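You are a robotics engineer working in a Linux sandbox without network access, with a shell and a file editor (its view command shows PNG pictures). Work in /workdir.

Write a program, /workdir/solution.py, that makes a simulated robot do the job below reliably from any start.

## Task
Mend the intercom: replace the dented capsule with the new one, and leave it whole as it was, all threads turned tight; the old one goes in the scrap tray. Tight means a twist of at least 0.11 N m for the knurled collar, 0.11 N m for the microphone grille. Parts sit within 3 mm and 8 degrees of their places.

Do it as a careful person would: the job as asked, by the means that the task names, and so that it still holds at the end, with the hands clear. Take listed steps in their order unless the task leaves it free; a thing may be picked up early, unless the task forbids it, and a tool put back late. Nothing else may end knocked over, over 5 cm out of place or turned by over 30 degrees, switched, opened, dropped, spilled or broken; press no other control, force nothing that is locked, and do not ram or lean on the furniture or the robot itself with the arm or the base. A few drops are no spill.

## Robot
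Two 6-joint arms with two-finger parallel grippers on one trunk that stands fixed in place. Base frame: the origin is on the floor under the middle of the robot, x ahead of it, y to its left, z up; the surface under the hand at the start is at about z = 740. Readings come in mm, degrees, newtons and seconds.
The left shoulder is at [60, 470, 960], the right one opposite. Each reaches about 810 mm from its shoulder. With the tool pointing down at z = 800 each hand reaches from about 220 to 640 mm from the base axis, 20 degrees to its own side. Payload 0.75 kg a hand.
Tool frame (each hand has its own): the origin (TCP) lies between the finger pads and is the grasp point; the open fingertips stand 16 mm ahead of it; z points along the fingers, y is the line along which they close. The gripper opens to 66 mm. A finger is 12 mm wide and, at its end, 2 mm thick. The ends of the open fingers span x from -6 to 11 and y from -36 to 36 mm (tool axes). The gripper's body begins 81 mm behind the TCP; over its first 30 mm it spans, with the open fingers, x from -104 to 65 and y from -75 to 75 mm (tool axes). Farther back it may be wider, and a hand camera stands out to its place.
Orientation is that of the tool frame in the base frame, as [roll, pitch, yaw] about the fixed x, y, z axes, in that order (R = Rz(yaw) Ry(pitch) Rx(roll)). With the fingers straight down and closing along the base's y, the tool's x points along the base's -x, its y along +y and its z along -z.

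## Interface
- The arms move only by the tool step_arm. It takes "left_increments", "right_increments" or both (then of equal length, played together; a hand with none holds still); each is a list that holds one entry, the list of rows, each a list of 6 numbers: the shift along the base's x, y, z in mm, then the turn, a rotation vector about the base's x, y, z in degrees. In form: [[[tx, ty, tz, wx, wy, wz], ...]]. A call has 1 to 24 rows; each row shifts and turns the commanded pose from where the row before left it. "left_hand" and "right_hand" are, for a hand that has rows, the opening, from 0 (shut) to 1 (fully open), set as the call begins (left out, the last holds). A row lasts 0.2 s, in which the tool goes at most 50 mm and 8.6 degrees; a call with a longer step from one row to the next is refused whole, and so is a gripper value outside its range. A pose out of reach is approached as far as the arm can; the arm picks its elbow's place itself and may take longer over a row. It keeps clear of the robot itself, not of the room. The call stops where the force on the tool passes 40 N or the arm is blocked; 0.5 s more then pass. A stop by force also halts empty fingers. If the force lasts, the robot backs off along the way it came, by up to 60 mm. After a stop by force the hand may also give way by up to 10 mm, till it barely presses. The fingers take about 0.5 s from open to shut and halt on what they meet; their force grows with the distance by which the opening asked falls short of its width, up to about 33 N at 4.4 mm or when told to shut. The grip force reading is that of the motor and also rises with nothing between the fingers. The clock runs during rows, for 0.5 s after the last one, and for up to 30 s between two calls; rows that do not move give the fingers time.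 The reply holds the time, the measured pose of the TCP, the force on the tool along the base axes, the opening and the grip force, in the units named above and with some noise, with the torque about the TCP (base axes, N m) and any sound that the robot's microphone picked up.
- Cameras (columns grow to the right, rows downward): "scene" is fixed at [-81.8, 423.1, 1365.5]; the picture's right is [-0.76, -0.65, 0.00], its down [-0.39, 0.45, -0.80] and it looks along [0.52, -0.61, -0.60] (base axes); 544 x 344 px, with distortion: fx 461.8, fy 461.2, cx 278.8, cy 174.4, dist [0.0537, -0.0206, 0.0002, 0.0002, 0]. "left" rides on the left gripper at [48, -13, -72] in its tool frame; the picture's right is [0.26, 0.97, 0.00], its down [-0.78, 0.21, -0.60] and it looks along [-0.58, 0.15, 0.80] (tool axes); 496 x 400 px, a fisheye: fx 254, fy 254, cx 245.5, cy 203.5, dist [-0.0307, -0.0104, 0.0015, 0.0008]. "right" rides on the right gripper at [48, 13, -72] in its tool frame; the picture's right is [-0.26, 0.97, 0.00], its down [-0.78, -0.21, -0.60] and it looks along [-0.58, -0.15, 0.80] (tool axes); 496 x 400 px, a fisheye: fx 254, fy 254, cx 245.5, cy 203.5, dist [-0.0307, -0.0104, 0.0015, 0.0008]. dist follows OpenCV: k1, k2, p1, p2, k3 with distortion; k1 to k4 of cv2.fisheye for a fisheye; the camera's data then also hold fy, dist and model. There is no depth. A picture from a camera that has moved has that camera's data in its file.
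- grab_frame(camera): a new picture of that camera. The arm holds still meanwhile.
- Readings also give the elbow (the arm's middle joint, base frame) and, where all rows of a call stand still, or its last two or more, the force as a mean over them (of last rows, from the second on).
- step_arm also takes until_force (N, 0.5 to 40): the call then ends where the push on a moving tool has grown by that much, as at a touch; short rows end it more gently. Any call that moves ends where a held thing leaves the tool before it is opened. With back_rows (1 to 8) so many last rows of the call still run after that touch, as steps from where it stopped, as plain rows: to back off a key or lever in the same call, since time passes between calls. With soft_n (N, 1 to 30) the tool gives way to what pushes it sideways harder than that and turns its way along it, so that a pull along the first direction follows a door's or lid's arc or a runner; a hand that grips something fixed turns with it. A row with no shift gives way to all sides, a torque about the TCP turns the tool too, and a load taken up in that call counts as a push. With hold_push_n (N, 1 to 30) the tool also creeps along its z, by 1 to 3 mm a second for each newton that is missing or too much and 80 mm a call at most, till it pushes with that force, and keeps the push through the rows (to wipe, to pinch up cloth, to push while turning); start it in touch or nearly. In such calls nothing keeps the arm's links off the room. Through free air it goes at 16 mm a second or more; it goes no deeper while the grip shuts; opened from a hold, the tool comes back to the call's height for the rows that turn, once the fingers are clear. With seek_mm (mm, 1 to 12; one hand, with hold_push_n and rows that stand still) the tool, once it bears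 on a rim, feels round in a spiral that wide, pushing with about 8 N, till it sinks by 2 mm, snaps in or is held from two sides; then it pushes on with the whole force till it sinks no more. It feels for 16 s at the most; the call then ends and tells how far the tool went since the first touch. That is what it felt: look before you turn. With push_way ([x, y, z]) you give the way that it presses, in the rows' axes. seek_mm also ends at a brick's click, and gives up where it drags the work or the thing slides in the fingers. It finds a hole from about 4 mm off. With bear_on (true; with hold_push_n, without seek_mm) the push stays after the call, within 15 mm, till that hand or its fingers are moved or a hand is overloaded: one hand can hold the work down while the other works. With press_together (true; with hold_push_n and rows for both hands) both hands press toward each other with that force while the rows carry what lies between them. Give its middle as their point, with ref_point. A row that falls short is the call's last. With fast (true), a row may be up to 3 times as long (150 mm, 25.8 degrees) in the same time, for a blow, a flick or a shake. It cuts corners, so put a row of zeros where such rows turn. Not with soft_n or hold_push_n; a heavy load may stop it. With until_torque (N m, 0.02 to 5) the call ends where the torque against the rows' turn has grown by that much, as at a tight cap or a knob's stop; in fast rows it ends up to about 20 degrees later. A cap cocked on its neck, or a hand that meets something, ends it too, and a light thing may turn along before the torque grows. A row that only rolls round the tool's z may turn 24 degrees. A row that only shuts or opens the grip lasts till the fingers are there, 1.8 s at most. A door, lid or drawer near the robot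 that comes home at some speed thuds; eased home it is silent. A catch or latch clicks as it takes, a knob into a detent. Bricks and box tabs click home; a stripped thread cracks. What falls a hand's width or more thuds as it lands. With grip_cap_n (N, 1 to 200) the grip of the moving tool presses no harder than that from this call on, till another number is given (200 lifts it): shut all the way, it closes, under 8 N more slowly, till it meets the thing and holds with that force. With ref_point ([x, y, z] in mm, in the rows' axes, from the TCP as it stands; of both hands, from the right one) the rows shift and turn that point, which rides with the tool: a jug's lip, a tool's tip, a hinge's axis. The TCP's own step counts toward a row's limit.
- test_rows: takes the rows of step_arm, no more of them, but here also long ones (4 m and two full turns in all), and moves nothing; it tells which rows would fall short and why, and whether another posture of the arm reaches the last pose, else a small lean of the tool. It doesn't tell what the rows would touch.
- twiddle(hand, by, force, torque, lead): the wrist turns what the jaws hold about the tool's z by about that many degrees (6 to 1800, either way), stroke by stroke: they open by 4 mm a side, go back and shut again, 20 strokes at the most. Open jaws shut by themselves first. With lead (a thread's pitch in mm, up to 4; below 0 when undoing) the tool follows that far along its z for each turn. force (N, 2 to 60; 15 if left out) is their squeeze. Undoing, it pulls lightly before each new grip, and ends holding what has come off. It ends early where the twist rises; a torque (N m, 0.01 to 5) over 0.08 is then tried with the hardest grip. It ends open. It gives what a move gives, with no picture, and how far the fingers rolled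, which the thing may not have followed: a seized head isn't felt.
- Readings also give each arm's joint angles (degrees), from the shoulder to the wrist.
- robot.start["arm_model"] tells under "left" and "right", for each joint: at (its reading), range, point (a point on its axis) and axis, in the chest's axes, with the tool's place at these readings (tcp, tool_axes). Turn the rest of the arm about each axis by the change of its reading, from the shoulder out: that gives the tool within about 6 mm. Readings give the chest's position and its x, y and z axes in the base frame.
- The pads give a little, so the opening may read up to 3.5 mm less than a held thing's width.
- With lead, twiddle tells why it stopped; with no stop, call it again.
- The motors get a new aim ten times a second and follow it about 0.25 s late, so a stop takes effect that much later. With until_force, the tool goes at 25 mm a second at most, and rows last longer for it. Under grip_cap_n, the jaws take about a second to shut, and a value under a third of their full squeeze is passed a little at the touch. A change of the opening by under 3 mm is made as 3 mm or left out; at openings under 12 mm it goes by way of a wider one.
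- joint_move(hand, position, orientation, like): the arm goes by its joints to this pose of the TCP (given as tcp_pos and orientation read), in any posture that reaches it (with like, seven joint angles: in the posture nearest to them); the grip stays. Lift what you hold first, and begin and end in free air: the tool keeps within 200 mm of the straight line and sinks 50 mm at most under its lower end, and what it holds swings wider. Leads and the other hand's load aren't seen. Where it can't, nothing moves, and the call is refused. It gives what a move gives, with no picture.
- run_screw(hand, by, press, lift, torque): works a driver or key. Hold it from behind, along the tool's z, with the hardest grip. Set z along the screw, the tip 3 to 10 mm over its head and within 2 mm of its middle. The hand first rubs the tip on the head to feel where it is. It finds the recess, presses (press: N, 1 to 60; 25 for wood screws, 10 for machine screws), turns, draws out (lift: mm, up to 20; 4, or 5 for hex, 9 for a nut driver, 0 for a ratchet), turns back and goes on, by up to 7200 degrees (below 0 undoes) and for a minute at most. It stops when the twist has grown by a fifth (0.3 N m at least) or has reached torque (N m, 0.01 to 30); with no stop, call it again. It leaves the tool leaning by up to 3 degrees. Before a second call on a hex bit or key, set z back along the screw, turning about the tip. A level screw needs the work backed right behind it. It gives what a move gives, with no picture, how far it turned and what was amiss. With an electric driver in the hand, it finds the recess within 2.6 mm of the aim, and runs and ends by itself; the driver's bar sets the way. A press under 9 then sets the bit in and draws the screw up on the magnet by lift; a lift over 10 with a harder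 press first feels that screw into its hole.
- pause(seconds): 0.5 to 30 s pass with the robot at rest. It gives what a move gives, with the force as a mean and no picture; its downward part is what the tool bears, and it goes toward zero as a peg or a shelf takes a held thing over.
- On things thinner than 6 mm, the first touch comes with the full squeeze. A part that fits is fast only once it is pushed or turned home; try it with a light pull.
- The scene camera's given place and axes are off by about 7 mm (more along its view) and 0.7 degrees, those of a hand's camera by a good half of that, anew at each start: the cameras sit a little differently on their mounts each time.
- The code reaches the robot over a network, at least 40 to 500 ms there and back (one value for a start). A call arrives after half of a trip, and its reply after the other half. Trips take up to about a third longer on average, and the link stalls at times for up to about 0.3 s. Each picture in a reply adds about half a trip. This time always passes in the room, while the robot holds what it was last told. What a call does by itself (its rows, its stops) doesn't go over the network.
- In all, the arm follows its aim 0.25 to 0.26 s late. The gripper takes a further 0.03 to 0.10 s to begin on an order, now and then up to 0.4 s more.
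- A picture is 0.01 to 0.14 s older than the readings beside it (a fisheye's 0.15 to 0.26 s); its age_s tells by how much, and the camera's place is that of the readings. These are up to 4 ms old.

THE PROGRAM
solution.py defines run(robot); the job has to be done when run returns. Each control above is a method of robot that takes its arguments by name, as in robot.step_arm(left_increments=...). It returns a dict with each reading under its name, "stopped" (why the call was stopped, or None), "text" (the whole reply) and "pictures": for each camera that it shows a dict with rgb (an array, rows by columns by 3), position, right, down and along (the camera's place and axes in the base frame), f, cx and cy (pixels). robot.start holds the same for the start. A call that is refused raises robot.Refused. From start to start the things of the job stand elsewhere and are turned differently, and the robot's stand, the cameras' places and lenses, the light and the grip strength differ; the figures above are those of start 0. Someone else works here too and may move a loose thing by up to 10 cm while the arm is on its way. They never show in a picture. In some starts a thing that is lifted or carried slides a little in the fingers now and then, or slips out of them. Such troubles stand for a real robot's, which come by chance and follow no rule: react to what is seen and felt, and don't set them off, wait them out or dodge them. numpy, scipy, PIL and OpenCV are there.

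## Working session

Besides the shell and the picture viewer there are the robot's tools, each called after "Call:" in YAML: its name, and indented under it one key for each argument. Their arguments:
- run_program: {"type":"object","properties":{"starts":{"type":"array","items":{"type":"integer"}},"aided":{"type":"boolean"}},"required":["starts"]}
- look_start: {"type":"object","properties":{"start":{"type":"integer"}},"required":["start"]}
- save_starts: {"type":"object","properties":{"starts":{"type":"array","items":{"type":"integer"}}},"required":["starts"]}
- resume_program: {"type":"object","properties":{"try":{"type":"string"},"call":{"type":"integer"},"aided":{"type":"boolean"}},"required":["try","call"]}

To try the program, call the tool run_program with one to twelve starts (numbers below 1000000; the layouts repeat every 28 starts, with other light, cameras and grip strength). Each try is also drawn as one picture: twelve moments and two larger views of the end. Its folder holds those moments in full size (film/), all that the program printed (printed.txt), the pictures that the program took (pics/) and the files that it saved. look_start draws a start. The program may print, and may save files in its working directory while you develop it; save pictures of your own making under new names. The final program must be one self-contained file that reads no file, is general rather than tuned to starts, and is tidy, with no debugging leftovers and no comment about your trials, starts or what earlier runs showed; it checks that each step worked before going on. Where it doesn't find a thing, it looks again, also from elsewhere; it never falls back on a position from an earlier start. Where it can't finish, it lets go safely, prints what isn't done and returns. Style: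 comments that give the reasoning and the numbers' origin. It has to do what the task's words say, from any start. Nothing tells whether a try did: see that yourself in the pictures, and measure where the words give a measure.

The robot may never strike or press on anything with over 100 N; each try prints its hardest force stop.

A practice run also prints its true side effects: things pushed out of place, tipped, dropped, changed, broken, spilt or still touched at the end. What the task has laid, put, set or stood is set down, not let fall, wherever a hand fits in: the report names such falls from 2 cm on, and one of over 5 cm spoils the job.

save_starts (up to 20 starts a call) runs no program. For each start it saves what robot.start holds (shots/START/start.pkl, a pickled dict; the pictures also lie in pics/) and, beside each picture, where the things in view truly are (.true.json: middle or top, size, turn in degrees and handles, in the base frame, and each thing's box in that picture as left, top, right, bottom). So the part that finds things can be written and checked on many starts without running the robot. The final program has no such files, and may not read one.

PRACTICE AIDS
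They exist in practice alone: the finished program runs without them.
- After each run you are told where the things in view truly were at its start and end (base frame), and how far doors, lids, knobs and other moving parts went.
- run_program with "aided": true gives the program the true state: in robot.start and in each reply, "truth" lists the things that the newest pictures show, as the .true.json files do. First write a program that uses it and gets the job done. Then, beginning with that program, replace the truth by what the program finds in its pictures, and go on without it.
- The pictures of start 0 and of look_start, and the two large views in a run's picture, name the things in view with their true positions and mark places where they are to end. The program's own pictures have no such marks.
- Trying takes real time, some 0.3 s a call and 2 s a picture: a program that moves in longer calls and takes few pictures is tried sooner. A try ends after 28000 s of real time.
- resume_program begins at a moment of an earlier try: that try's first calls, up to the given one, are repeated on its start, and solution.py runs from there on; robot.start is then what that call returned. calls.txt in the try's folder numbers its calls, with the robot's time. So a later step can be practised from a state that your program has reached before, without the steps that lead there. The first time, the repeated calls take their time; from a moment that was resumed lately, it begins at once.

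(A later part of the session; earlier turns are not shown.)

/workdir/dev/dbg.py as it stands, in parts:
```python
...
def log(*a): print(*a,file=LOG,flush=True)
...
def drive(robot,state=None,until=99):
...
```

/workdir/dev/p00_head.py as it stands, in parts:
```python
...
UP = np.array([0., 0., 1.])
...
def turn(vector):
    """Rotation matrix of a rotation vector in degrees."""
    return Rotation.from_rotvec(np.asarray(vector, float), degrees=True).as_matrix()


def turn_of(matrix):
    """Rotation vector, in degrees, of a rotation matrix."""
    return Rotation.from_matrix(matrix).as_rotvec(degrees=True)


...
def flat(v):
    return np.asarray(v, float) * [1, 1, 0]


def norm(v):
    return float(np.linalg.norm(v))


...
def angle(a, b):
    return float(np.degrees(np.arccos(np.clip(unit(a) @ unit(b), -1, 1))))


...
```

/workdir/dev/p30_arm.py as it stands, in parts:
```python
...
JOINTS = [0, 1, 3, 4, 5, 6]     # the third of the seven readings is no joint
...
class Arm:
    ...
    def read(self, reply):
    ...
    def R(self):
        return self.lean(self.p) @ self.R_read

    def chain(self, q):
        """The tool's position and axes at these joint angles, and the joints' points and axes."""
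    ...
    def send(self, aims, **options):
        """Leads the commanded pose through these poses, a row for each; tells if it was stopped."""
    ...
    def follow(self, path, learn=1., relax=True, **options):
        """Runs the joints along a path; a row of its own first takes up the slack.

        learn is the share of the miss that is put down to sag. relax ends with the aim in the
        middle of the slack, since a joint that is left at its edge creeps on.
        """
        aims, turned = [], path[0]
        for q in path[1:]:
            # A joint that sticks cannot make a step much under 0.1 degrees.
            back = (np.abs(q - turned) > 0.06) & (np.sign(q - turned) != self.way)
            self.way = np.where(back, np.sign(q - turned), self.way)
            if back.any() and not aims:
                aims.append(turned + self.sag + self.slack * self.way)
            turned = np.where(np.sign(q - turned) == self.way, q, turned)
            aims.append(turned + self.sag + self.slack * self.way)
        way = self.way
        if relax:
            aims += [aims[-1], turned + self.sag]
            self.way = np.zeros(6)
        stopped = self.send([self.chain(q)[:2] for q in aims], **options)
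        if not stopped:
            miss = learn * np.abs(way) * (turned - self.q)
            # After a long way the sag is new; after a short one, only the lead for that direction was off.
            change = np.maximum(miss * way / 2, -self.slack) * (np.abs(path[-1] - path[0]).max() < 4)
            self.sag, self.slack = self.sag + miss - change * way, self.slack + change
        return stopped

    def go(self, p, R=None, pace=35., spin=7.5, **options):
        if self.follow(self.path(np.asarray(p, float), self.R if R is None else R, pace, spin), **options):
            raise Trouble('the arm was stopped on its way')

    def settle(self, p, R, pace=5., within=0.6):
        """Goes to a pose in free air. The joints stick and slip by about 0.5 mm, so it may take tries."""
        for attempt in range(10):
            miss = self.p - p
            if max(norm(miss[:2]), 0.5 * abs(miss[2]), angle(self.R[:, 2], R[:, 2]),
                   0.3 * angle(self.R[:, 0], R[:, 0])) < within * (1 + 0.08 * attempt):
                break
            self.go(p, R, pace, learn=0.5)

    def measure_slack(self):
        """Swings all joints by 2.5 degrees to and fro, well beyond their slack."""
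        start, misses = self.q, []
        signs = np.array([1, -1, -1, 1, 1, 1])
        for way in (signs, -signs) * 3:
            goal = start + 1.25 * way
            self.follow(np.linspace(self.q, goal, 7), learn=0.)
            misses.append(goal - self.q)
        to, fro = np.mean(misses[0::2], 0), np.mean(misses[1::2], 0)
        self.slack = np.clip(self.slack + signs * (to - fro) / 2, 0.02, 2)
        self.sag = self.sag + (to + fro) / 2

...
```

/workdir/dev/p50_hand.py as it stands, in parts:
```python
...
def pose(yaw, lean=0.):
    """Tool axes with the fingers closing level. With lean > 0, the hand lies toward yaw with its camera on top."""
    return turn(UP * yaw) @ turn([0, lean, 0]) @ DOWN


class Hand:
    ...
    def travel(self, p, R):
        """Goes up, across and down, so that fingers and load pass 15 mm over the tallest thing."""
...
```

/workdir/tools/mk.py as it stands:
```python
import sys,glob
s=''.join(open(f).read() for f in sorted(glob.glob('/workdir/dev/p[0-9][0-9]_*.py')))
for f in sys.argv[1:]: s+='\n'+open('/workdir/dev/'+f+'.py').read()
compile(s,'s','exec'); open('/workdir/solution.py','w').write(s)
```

```bash
cd /workdir && cat > dev/b2.py <<'E'
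def run(robot):
    job=drive(robot,until=1); a=job.arm
    c=flat(a.shoulder)+turn(UP*-3)[:,0]*430+UP*820; R=pose(-3); job.travel(c+UP*40,R); a.go(c,R,pace=10)
    for j,step,n in ((2,.06,34),(1,.1,34),(4,.05,30),(0,.03,24),(3,.05,20)):
        a.settle(c,R); q0=a.q.copy(); aim=q0+a.sag
        for sgn in (1,-1):
            E=[]
            for i in range(n):
                b=a.q; aim=aim+np.eye(6)[j]*step*sgn; a.send([a.chain(aim)[:2]]); E.append(f'{(a.q-b)[j]*100:.0f}')
            log('j',j+1,step*sgn,' '.join(E),'| others',np.round((a.q-q0)*100).astype(int),'lag',round((aim-a.sag-a.q)[j],2))
E
python3 tools/mk.py dbg b2
```

```text
(no output)
```

Call:
run_program:
  starts: [7]

```text
start 7: the program ran to its end; ended at 310 s after 327 calls; force stops 0; side effects: none; picture: runs/047_start7/film.png
truly, at the start (base frame, mm): intercom microphone middle [272.0, -240.0, 778.0], turned -37.0 degrees; new capsule middle [396.0, -342.0, 763.0], turned -15.0 degrees; microphone grille middle [272.0, -240.0, 831.0], turned -37.0 degrees; scrap tray top [376.0, -3.0, 744.0], turned -93.0 degrees; scrap tray middle [376.0, -3.0, 751.0], turned -93.0 degrees; capsule board middle [426.0, -342.0, 748.0], turned -87.0 degrees; intercom leaflet middle [613.0, -152.0, 873.0], turned -95.0 degrees
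truly, at the end (base frame, mm): intercom microphone middle [272.0, -240.0, 778.0], turned -37.0 degrees; new capsule middle [396.0, -342.0, 763.0], turned -15.0 degrees; microphone grille middle [272.0, -240.0, 831.0], turned -37.0 degrees; scrap tray top [376.0, -3.0, 744.0], turned -93.0 degrees; capsule board middle [426.0, -342.0, 748.0], turned -87.0 degrees; intercom leaflet middle [613.0, -152.0, 873.0], turned -95.0 degrees; t-shirt middle [548.0, 305.0, 751.0], its own corners (two of the hem, then the upper outer ends) [[705.0, 350.0, 749.0], [705.0, 258.0, 750.0], [603.0, 205.0, 750.0], [603.0, 406.0, 750.0]], the middle of its top edge [731.0, 305.0, 742.0], 29% lying open
done 27 43
```

```bash
cd /workdir && tail -n 10 runs/047_start7/log.txt | cut -c1-220
```

```text
j 3 0.06 -0 0 7 -9 3 10 8 3 5 3 -6 26 10 -6 6 24 8 -9 3 16 5 -3 11 12 3 -6 3 6 18 16 3 3 5 11 | others [ 10   2 187  -9 -28  17] lag 0.17
j 3 -0.06 6 3 0 0 -3 -3 -1 0 -8 4 -8 -8 1 -6 -18 -0 -31 2 2 -6 -3 6 -19 -6 -6 -25 3 -6 -3 -3 -3 4 -9 3 | others [  8  -5  46   0 -11  19] lag -0.46
j 2 0.1 0 1 -1 -3 5 1 1 13 8 4 24 21 9 2 1 5 43 3 1 5 14 3 34 -0 3 2 32 -1 5 -1 25 9 8 8 | others [  4 285  -9 -17   5   5] lag 0.55
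j 2 -0.1 -1 1 0 1 -3 1 -1 0 0 -3 -1 0 -1 2 -4 -3 -6 -21 -2 -1 -5 -4 -11 -19 -6 -6 -2 -35 -4 -11 -0 -19 -17 -2 | others [  8 100 -16 -10   7   4] lag -1.0
j 5 0.05 -23 23 3 0 1 0 0 -1 0 13 47 3 2 0 3 0 0 -0 -0 -1 -6 12 -1 52 2 3 0 2 0 2 | others [  1 -24  12  12 131 -14] lag 0.19
j 5 -0.05 0 2 -0 0 0 2 1 14 -52 -1 -2 0 2 0 0 1 -14 3 -33 0 -2 0 0 -14 3 4 3 1 -1 -11 | others [  0 -27   2   3  35  -4] lag -0.35
j 1 0.03 3 0 12 0 0 5 0 1 0 5 0 1 -2 0 0 1 0 0 1 0 4 3 31 0 | others [ 69  -6 -23 -11  29   4] lag 0.03
j 1 -0.03 -0 0 0 0 0 0 0 -0 -1 0 0 -15 -7 0 0 -1 0 0 0 -8 -7 -8 0 -1 | others [ 20 -14 -27   1  21 -11] lag -0.2
j 4 0.05 0 0 1 -1 1 -1 52 -26 0 0 0 0 24 40 -0 0 -1 -1 13 -1 | others [  4 -14  -4 102  -6 -32] lag -0.02
j 4 -0.05 1 0 -0 -13 -0 0 -0 0 -1 0 0 0 0 0 -51 -1 -0 -13 0 0 | others [  5 -15  -8  24   2   9] lag -0.24
```

```bash
cd /workdir && cat > dev/b2.py <<'E'
def run(robot):
    job=drive(robot,until=1); a=job.arm
    c=flat(a.shoulder)+turn(UP*-3)[:,0]*430+UP*820; R=pose(-3); job.travel(c+UP*40,R); a.go(c,R,pace=10)
    I=np.eye(6)
    for mode in ('roll','runup'):
      for j,step,n in ((4,.05,30),(2,.06,30),(1,.1,24)):
        a.settle(c,R); q0=a.q.copy(); aim=q0+a.sag; E=[]; J=[]
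        for i in range(n):
            b=a.p; aim=aim+I[j]*step
            pre=[aim+I[5]*4] if mode=='roll' else [aim-I[j]*(2*a.slack[j]+1)]*2
            a.send([a.chain(x)[:2] for x in pre+[aim]]); E.append(f'{(a.q-q0)[j]*100:.0f}'); J.append(f"{a.reply['right_joint angles'][JOINTS[j]]*10%100:.0f}")
        log(mode,'j',j+1,step,' '.join(E),'| others',np.round((a.q-q0)*100).astype(int),'lag',round((aim-a.sag-a.q)[j],2)); log('      raw',' '.join(J))
E
python3 tools/mk.py dbg b2
```

```text
(no output)
```

Call:
run_program:
  starts: [7]

```text
start 7: the program ran to its end; ended at 279 s after 219 calls; force stops 0; side effects: none; picture: runs/048_start7/film.png
truly, at the start (base frame, mm): intercom microphone middle [272.0, -240.0, 778.0], turned -37.0 degrees; new capsule middle [396.0, -342.0, 763.0], turned -15.0 degrees; microphone grille middle [272.0, -240.0, 831.0], turned -37.0 degrees; scrap tray top [376.0, -3.0, 744.0], turned -93.0 degrees; scrap tray middle [376.0, -3.0, 751.0], turned -93.0 degrees; capsule board middle [426.0, -342.0, 748.0], turned -87.0 degrees; intercom leaflet middle [613.0, -152.0, 873.0], turned -95.0 degrees
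truly, at the end (base frame, mm): intercom microphone middle [272.0, -240.0, 778.0], turned -37.0 degrees; new capsule middle [396.0, -342.0, 763.0], turned -15.0 degrees; microphone grille middle [272.0, -240.0, 831.0], turned -37.0 degrees; scrap tray top [376.0, -3.0, 744.0], turned -93.0 degrees; capsule board middle [426.0, -342.0, 748.0], turned -87.0 degrees; intercom leaflet middle [613.0, -152.0, 873.0], turned -95.0 degrees; t-shirt middle [548.0, 305.0, 751.0], its own corners (two of the hem, then the upper outer ends) [[705.0, 350.0, 749.0], [705.0, 258.0, 750.0], [603.0, 205.0, 750.0], [603.0, 406.0, 750.0]], the middle of its top edge [731.0, 305.0, 742.0], 29% lying open
done 27 43
```

```bash
cd /workdir && tail -n 12 runs/048_start7/log.txt | cut -c1-220
```

```text
roll j 5 0.05 -5 9 0 22 29 32 32 43 50 52 42 53 79 65 75 65 72 82 103 101 101 96 120 104 108 139 139 139 151 127 | others [  8  -4   9  -2 127  23] lag 0.23
      raw 96 97 96 97 99 0 99 0 0 1 1 2 4 2 3 3 3 4 6 6 6 6 8 6 7 9 10 10 10 9
roll j 3 0.06 1 7 1 1 3 20 24 22 35 37 48 56 64 71 68 87 90 87 97 130 125 125 142 149 142 143 140 140 142 172 | others [  2  -2 172  16 -18  23] lag 0.08
      raw 20 20 20 20 20 21 22 23 24 24 24 25 26 26 27 28 28 29 29 32 32 32 34 34 34 34 34 34 34 36
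roll j 2 0.1 2 3 7 5 9 27 36 36 38 42 64 86 97 104 120 120 124 145 154 175 180 185 189 191 | others [ -4 191  11   1 -52  18] lag 0.49
      raw 59 59 59 60 60 62 62 62 63 63 66 67 69 69 71 71 72 74 75 76 77 78 78 78
runup j 5 0.05 -32 -31 -7 -26 -16 3 15 24 14 -21 33 15 16 30 13 35 64 77 70 62 84 70 73 78 122 113 130 160 131 146 | others [  1  -5 -19  -1 146  24] lag 0.04
      raw 91 91 93 91 92 93 94 96 95 91 96 96 96 96 95 97 0 1 1 0 2 1 1 2 5 5 6 9 6 9
runup j 3 0.06 -50 -50 -29 -56 -17 -3 -20 -6 -6 -34 -2 22 10 -7 -1 13 31 43 63 45 60 66 72 71 90 95 114 121 115 130 | others [ -4  -8 130   6  17  -9] lag 0.5
      raw 14 13 16 13 17 19 17 18 18 16 18 20 19 18 19 20 22 23 25 23 25 25 26 27 28 28 30 31 30 32
runup j 2 0.1 -74 -75 -98 -81 -60 -46 -9 14 -2 11 35 44 68 86 70 58 84 90 94 122 90 120 122 144 | others [ 17 144  13 -21   6  20] lag 0.96
      raw 51 51 48 50 52 54 58 60 59 59 62 63 65 67 66 65 67 68 68 71 68 70 71 73
```

```bash
cd /workdir && python3 - <<'E'
p='dev/p30_arm.py'; s=open(p).read()
s=s.replace('''            # A joint that sticks cannot make a step much under 0.1 degrees.
            back = (np.abs(q - turned) > 0.06) & (np.sign(q - turned) != self.way)''','''            back = (np.abs(q - turned) > 0.03) & (np.sign(q - turned) != self.way)''')
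i=s.index('    def settle('); j=s.index('    def measure_slack')
s=s[:i]+'''    def settle(self, p, R, within=0.5, tip=0 * UP):
        """Goes to a pose in free air, so that a point (tool axes) is right within so many mm, or twice that in z.

        Each joint that moves stops about 0.15 degrees off, by chance. So the last of the miss is
        trimmed away with one joint for each direction, and only with those that are still off.
        """
        for _ in range(3):
            if norm(p - self.p) < 2 and norm(turn_of(R @ self.R.T) * [1, 1, 0.3]) < 0.7:
                break
            self.go(p, R, pace=6, learn=0.6)
        trim = [0, 1, 4]        # waist, shoulder, wrist
        for attempt in range(14):
            at = self.p + self.R @ tip
            _, _, points, axes = self.chain(self.q)
            moves = np.radians(np.cross(axes, at - points))[trim]
            step = np.linalg.solve(moves.T, p + R @ tip - at)
            off = np.abs(step) * np.linalg.norm(moves, axis=1) > within * (0.8 + 0.04 * attempt) * np.array([1, 2, 1])
            if not off.any():
                break
            step[off] = np.linalg.lstsq((moves[off] * [1, 1, 1 if off[1] else 0]).T, p + R @ tip - at, rcond=None)[0]
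            self.follow([self.q, self.q + np.eye(6)[trim].T @ np.clip(step * off, -1, 1)], learn=0.5)

'''+s[j:]
open(p,'w').write(s)
E
cat > dev/b1.py <<'E'
def run(robot):
    job=drive(robot,until=1); a=job.arm; rng=np.random.default_rng(1)
    for r in (335,430,530):
        c=flat(a.shoulder)+turn(UP*-3)[:,0]*r+UP*840; R=pose(-3); job.travel(c+UP*40,R); a.go(c,R,pace=10)
        for k in range(4):
            p=c+rng.uniform(-2,2,3); n=a.robot.n; a.settle(p,R,.4); m=(a.p-p)*10; out=f'{r} n{a.robot.n-n:2d} {m[0]:3.0f},{m[1]:3.0f},{m[2]:3.0f} tilt {angle(a.R[:,2],-UP):.1f} |'
            q=a.q
            for i in range(5):
                q,b=q+np.eye(6)[1]*np.degrees(1.2/r),q; a.follow([b,q],learn=0,relax=False); m=(a.p-a.chain(q)[0])*10; out+=f' {m[0]:.0f},{m[1]:.0f},{m[2]:.0f}'
            log(out)
E
python3 tools/mk.py dbg b1
```

```text
(no output)
```

Call:
run_program:
  starts: [0,7]

```text
start 0: the program ran to its end; ended at 228 s after 171 calls; force stops 0; side effects: none; picture: runs/049_start0/film.png
truly, at the start (base frame, mm): intercom microphone middle [346.0, -49.0, 778.0], turned -62.0 degrees; new capsule middle [436.0, -285.0, 763.0], turned -135.0 degrees; microphone grille middle [346.0, -49.0, 831.0], turned -62.0 degrees; scrap tray top [438.0, 122.0, 744.0], turned -115.0 degrees; capsule board middle [421.0, -257.0, 748.0], turned -81.0 degrees; scrap tray middle [438.0, 122.0, 751.0], turned -115.0 degrees; intercom leaflet middle [638.0, -56.0, 873.0], turned -92.0 degrees
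truly, at the end (base frame, mm): intercom microphone middle [346.0, -49.0, 778.0], turned -62.0 degrees; new capsule middle [436.0, -285.0, 763.0], turned -135.0 degrees; microphone grille middle [346.0, -49.0, 831.0], turned -62.0 degrees; scrap tray top [438.0, 122.0, 744.0], turned -115.0 degrees; capsule board middle [421.0, -257.0, 748.0], turned -81.0 degrees; intercom leaflet middle [638.0, -56.0, 873.0], turned -92.0 degrees
done 27 42

start 7: the program ran to its end; ended at 238 s after 178 calls; force stops 0; side effects: none; picture: runs/049_start7/film.png
truly, at the start (base frame, mm): intercom microphone middle [272.0, -240.0, 778.0], turned -37.0 degrees; new capsule middle [396.0, -342.0, 763.0], turned -15.0 degrees; microphone grille middle [272.0, -240.0, 831.0], turned -37.0 degrees; scrap tray top [376.0, -3.0, 744.0], turned -93.0 degrees; scrap tray middle [376.0, -3.0, 751.0], turned -93.0 degrees; capsule board middle [426.0, -342.0, 748.0], turned -87.0 degrees; intercom leaflet middle [613.0, -152.0, 873.0], turned -95.0 degrees
truly, at the end (base frame, mm): intercom microphone middle [272.0, -240.0, 778.0], turned -37.0 degrees; new capsule middle [396.0, -342.0, 763.0], turned -15.0 degrees; microphone grille middle [272.0, -240.0, 831.0], turned -37.0 degrees; scrap tray top [376.0, -3.0, 744.0], turned -93.0 degrees; capsule board middle [426.0, -342.0, 748.0], turned -87.0 degrees; intercom leaflet middle [613.0, -152.0, 873.0], turned -95.0 degrees; t-shirt middle [548.0, 305.0, 751.0], its own corners (two of the hem, then the upper outer ends) [[705.0, 350.0, 749.0], [705.0, 258.0, 750.0], [603.0, 205.0, 750.0], [603.0, 406.0, 750.0]], the middle of its top edge [731.0, 305.0, 742.0], 29% lying open
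done 27 43
```

```bash
cd /workdir && for n in 0 7; do tail -n 12 runs/049_start$n/log.txt | cut -c1-220; done
```

```text
335 n10   0, -2, -4 tilt 0.1 | -13,2,-10 -8,3,-7 0,-1,-7 5,-1,-15 3,2,-10
335 n 4  -3, -1, -1 tilt 0.2 | -6,-1,-5 -4,-2,1 -2,-1,0 4,-1,2 -7,-0,-6
335 n 2  -4,  1, -3 tilt 0.1 | -2,1,-5 -3,1,0 2,1,1 -5,1,-8 -2,1,-0
335 n 6  -1, -3,  3 tilt 0.3 | 2,-1,-3 -2,-1,2 6,-1,8 -1,-0,-11 2,-0,-2
430 n10  -2, -4,  3 tilt 1.6 | 3,1,-7 3,1,-5 6,-4,-1 9,-4,6 11,-4,10
430 n11   6, -3,  5 tilt 0.2 | 7,-1,-3 10,1,-2 13,0,5 20,-1,15 3,1,-5
430 n 4   4,  3, -0 tilt 0.4 | 2,3,-7 6,2,3 4,1,8 8,1,3 0,-8,-7
430 n 3   3, -0, -2 tilt 0.2 | 2,-1,-1 6,-0,7 9,-1,16 -8,0,-12 -4,-0,-1
530 n 8   4,  3,  2 tilt 0.6 | 15,-2,5 9,-2,9 15,-2,17 25,-4,24 1,0,-11
530 n 4   0,  1, -1 tilt 0.2 | -4,-0,-5 -2,-0,7 4,-1,17 12,-1,22 13,-1,28
530 n 7  -0,  2,  2 tilt 0.0 | 3,-0,7 4,-1,15 7,-3,19 -17,-2,-14 -13,2,-12
530 n 3   0, -3, -7 tilt 0.1 | -3,-2,13 -1,-0,17 1,-1,19 -11,4,-14 -12,5,-12
335 n 6   0,  1,  4 tilt 0.1 | 6,-1,10 3,-5,-3 8,-4,9 7,2,6 -5,5,-11
335 n 5   1, -0, -4 tilt 0.3 | -11,-4,0 -10,-2,1 4,-3,7 -2,-0,-6 -1,-0,-6
335 n 3  -4,  2, -1 tilt 0.2 | 7,-1,11 -0,-1,-6 4,-0,-3 8,-0,5 -2,-0,-2
335 n 5  -1, -3, -3 tilt 0.4 | 2,-12,3 -0,-4,3 5,-4,6 -5,-3,-7 -4,-2,-5
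430 n 5   2,  1, -2 tilt 0.6 | 10,2,4 13,2,10 16,2,19 21,2,29 16,8,13
430 n 5   5, -0,  6 tilt 0.1 | 1,3,-5 5,10,-8 9,11,4 13,10,3 15,7,9
430 n15   3,  6, 15 tilt 1.3 | 7,-0,-10 10,-0,-11 11,-3,-7 12,-2,-5 17,-1,-0
430 n14   5, -4, -1 tilt 2.1 | 10,3,11 11,5,10 14,4,21 12,3,12 13,3,8
530 n10  -4, -3, -5 tilt 0.5 | 1,4,10 4,4,18 10,3,27 9,3,31 -16,2,2
530 n 2  -4,  2, -3 tilt 0.1 | -1,-3,10 0,-3,21 2,-1,30 -2,-4,19 -7,-2,10
530 n 3  -0,  2,  5 tilt 0.2 | -0,-1,10 8,-1,18 10,-1,23 -14,-3,-14 -11,-3,-7
530 n 6   1, -3, -1 tilt 0.4 | 6,-4,10 7,-3,17 10,-1,18 -17,-3,-11 -18,-1,-7
```

```bash
cd /workdir && ls && ls dev tools && wc -l dev/p*.py && cat dev/p00_head.py dev/p10_view.py
```

```text
dev
dev_old1
pics
runs
shots
solution.py
start0
tools
dev:
b1.py
b2.py
dbg.py
e1.py
e2.py
e3.py
e4.py
e5.py
e6.py
e7.py
e8.py
e9.py
go.py
lib0.py
lib1.py
p00_head.py
p10_view.py
p15_mount.py
p20_shape.py
p25_parts.py
p30_arm.py
p40_scene.py
p50_hand.py
p60_job.py
x1.py
x10.py
x11.py
x12.py
x13.py
x14.py
x2.py
x3.py
x4.py
x5.py
x6.py
x7.py
x8.py
x9.py
xlib.py

tools:
an1.py
an2.py
an3.py
an4.py
an5.py
an6.py
an7.py
an8.py
cam.py
cr.py
fing.pkl
fing.py
fing2.py
fing3.py
kin.py
lg.sh
lib.py
mk.py
mont.py
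pr.sh
prof.py
t1.py
t10.py
t2.py
t3.py
t4.py
t5.py
t6.py
t7.py
t8.py
t9.py
   61 dev/p00_head.py
  140 dev/p10_view.py
   90 dev/p15_mount.py
  215 dev/p20_shape.py
   39 dev/p25_parts.py
  266 dev/p30_arm.py
   92 dev/p40_scene.py
  268 dev/p50_hand.py
  254 dev/p60_job.py
 1425 total
from functools import partial

import numpy as np
import cv2
from scipy import ndimage
from scipy.optimize import least_squares
from scipy.spatial.transform import Rotation

UP = np.array([0., 0., 1.])
DOWN = np.diag([-1., 1., -1.])      # tool axes with the fingers straight down


def turn(vector):
    """Rotation matrix of a rotation vector in degrees."""
    return Rotation.from_rotvec(np.asarray(vector, float), degrees=True).as_matrix()


def turn_of(matrix):
    """Rotation vector, in degrees, of a rotation matrix."""
    return Rotation.from_matrix(matrix).as_rotvec(degrees=True)


def wrap(degrees):
    return (degrees + 180) % 360 - 180


def heading(v):
    """The bearing of a vector seen from above, in degrees."""
    return float(np.degrees(np.arctan2(v[1], v[0])))


def flat(v):
    return np.asarray(v, float) * [1, 1, 0]


def norm(v):
    return float(np.linalg.norm(v))


def unit(v):
    v = np.asarray(v, float)
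    return v / (np.linalg.norm(v, axis=-1, keepdims=True) + 1e-12)


def swing(a, b):
    """The smallest rotation that takes direction a to direction b."""
    a, b = unit(a), unit(b)
    axis = np.cross(a, b)
    return turn(unit(axis) * np.degrees(np.arctan2(norm(axis), a @ b)))


def angle(a, b):
    return float(np.degrees(np.arccos(np.clip(unit(a) @ unit(b), -1, 1))))


def across(axis):
    """Two unit vectors that are square to the axis and to each other."""
    u = unit(np.cross(axis, [0, 1, 0] if abs(axis[1]) < 0.8 else [1, 0, 0]))
    return u, np.cross(axis, u)


# ---------------------------------------------------------------- pictures

# Hue (degrees) and range of strength of each colour, measured in the plane of log(R/G) and log(B/G)
# with the grey mat as its origin. That takes out the light, the shadows and the camera's cast.
COLOURS = {'blue': (122, 0.22, 1), 'green': (-150, 0.22, 1), 'red': (-3, 0.7, 2), 'orange': (-37, 0.75, 2),
           'brown': (-52, 0.5, 1), 'brass': (-74, 0.45, 1), 'yellow': (-80, 1.1, 2)}


class View:
    """A picture with its lens. R and t place the camera in the frame that is worked in."""

    def __init__(self, picture, R=None, t=None, grey=0.):
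        self.rgb = np.asarray(picture['rgb'], np.float32)
        self.smooth = cv2.GaussianBlur(self.rgb, (0, 0), 0.6)
        log = np.log(self.smooth + 6)
        self.tint = (np.dstack([log[..., 0] - log[..., 1], log[..., 2] - log[..., 1], log.mean(2)]) - grey).astype(np.float32)
        self.maps = {}
        self.f = np.array([picture['f'], picture.get('fy', picture['f'])], float)
        self.c = np.array([picture['cx'], picture['cy']], float)
        self.k = np.asarray(picture.get('dist', np.zeros(5)), float)
        self.fisheye = picture.get('model') == 'fisheye'
        if R is None:
            axes = np.array([picture['right'], picture['down'], picture['along']], float).T
            R, t = Rotation.from_matrix(axes).as_matrix(), picture['position']
        self.R, self.t = R, np.array(t, float)
        self.hidden, self.slopes = np.zeros(self.rgb.shape[:2], bool), None
        if self.fisheye:
            # The lens's image circle ends about 255 px from the centre.
            v, u = np.indices(self.hidden.shape)
            self.hidden = np.hypot(u - self.c[0], v - self.c[1]) > 250

    def bend(self, r):
        """The lens's radial factor (the scene lens's tangential terms are below 0.1 px)."""
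        k, s = self.k, r * r
        if self.fisheye:
            return 1 + s * (k[0] + s * (k[1] + s * (k[2] + s * k[3])))
        s = np.minimum(s, 1.5)
        return 1 + s * (k[0] + s * (k[1] + s * k[4]))

    def project(self, points):
        p = (np.asarray(points, float) - self.t) @ self.R
        side = np.hypot(p[..., 0], p[..., 1]) + 1e-9
        r = np.arctan2(side, p[..., 2]) if self.fisheye else side / np.maximum(p[..., 2], 1e-6)
        return self.c + self.f * p[..., :2] * (r * self.bend(r) / side)[..., None]

    def rays(self, pixels):
        p = (np.asarray(pixels, float) - self.c) / self.f
        side = np.hypot(p[..., 0], p[..., 1]) + 1e-9
        r = side
        for _ in range(8):
            r = side / self.bend(r)
        off = r if self.fisheye else np.arctan(r)
        return np.concatenate([p * (np.sin(off) / side)[..., None], np.cos(off)[..., None]], -1) @ self.R.T

    def on_plane(self, pixels, point, normal=UP):
        """Where the pixels' rays meet a plane."""
        rays = self.rays(pixels)
        return self.t + rays * ((point - self.t) @ normal / (rays @ normal))[..., None]

    def shows(self, pixels, margin=3):
        h, w = self.hidden.shape
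        u, v = np.round(np.clip(pixels[..., 0], -1, w)).astype(int), np.round(np.clip(pixels[..., 1], -1, h)).astype(int)
        inside = (u >= margin) & (u < w - margin) & (v >= margin) & (v < h - margin)
        return inside & ~self.hidden[np.clip(v, 0, h - 1), np.clip(u, 0, w - 1)]

    def sample(self, pixels, image=None):
        """The picture's colours at fractional pixels."""
        image = self.smooth if image is None else image
        flat = np.asarray(pixels, np.float32).reshape(-1, 2)
        pad = np.concatenate([flat, np.zeros((-len(flat) % 256 or 256, 2), np.float32)]).reshape(-1, 256, 2)
        out = cv2.remap(image, pad, None, cv2.INTER_LINEAR, borderMode=cv2.BORDER_REPLICATE)
        return out.reshape((-1,) + image.shape[2:])[:len(flat)].reshape(pixels.shape[:-1] + image.shape[2:])

    def likeness(self, colour):
        """A picture of how much each pixel has this colour, from 0 to 1."""
        if colour not in self.maps:
            u, v, light = np.moveaxis(self.tint, 2, 0)
            if colour == 'black':       # under a quarter of the mat's brightness, which no shadow reaches
                like = np.clip(2 * (-1.0 - light), 0, 1)
            elif colour == 'steel':     # has no colour of its own, but shows against the plain mat
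                like = ~self.mat() * np.exp(-0.5 * (np.hypot(u, v) / 0.12) ** 2)
            else:
                hue, low, high = COLOURS[colour]
                off = wrap(np.degrees(np.arctan2(v, u)) - hue)
                like = np.interp(np.hypot(u, v), [low / 2, low, high, 1.3 * high], [0, 1, 1, 0]) * np.exp(-0.5 * (off / 13) ** 2)
            self.maps[colour] = (like * ~self.hidden).astype(np.float32)
        return self.maps[colour]

    def mat(self):
        """The pixels that show the bare mat: the largest stretch of grey without an edge in it."""
        if 'mat' not in self.maps:
            tint = cv2.GaussianBlur(self.tint, (0, 0), 1.0)
            slope = np.sqrt(sum((cv2.Sobel(tint, cv2.CV_32F, *d, ksize=3) ** 2).sum(2) for d in ((1, 0), (0, 1)))) / 8
            plain = (slope < 0.022) & (np.hypot(tint[..., 0], tint[..., 1]) < 0.14) & (tint[..., 2] > -1.3) & ~self.hidden
            # Grain leaves specks in the mat and gaps in faint edges; both are closed.
            plain = ndimage.binary_opening(ndimage.median_filter(plain, 3), np.ones((5, 5)))
            labels, _ = ndimage.label(plain)
            sizes = np.bincount(labels.ravel(), minlength=2)
            sizes[0] = 0
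            self.maps['mat'] = (labels == sizes.argmax()) & plain
        return self.maps['mat']

    def response(self, pixels, normals):
        """How strongly the picture changes along the normals at these pixels, from 0 to 1."""
        if self.slopes is None:
            soft = cv2.GaussianBlur(self.rgb, (0, 0), 1.0)
            gx, gy = (cv2.Sobel(soft, cv2.CV_32F, *d, ksize=3) / 4 / (np.linalg.norm(soft, axis=2, keepdims=True) + 40)
                      for d in ((1, 0), (0, 1)))
            tensor = np.stack([(gx * gx).sum(2), (gx * gy).sum(2), (gy * gy).sum(2)], -1)
            size = tensor[..., 0] + tensor[..., 2]
            # Doubled-angle form: an edge counts for its direction, and texture cancels out.
            self.slopes = (np.stack([tensor[..., 0] - tensor[..., 2], 2 * tensor[..., 1]], -1)
                           / (size + 0.07 ** 2)[..., None] * ~self.hidden[..., None]).astype(np.float32)
        slope = self.sample(pixels, self.slopes)
        x, y = normals[..., 0], normals[..., 1]
        return np.maximum(slope[..., 0] * (x * x - y * y) + slope[..., 1] * 2 * x * y, 0) ** 2

    def edges(self, pixels, normals, reach, sign=0):
        """Searches each normal for the clearest colour step; gives its offset (px) and contrast.

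        sign +1 takes only steps that brighten along the normal, -1 only those that darken.
        """
        steps = np.arange(-reach - 1.5, reach + 1.51, 0.5)
        along = normals[:, ::-1] * [1, -1]
        line = pixels[:, None] + steps[None, :, None] * normals[:, None]
        colour = sum(self.sample(line + k * along[:, None]) for k in (-1, 0, 1)) / 3
        step = colour[:, 4:] - colour[:, :-4]
        size = np.linalg.norm(step, axis=2)
        # Contrast is counted against the local brightness, so that edges in shadow count too.
        contrast = size / (np.linalg.norm(colour[:, 2:-2], axis=2) + 40)
        contrast = contrast * np.where(sign * np.ones(len(pixels))[:, None].T * step.sum(2).T < 0, 0, 1).T
        offsets = steps[2:-2]
        peak = (size[:, 1:-1] >= size[:, :-2]) & (size[:, 1:-1] > size[:, 2:])
        score = np.sqrt(contrast[:, 1:-1]) * peak * np.exp(-0.5 * (offsets[1:-1] / (0.8 * reach)) ** 2)
        i, best = np.arange(len(pixels)), score.argmax(1) + 1
        before, here, after = size[i, best - 1], size[i, best], size[i, best + 1]
        fine = 0.25 * (before - after) / np.minimum(before - 2 * here + after, -1e-6)
        return offsets[best] + np.clip(fine, -0.5, 0.5), contrast[i, best] * (score.max(1) > 0)
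```

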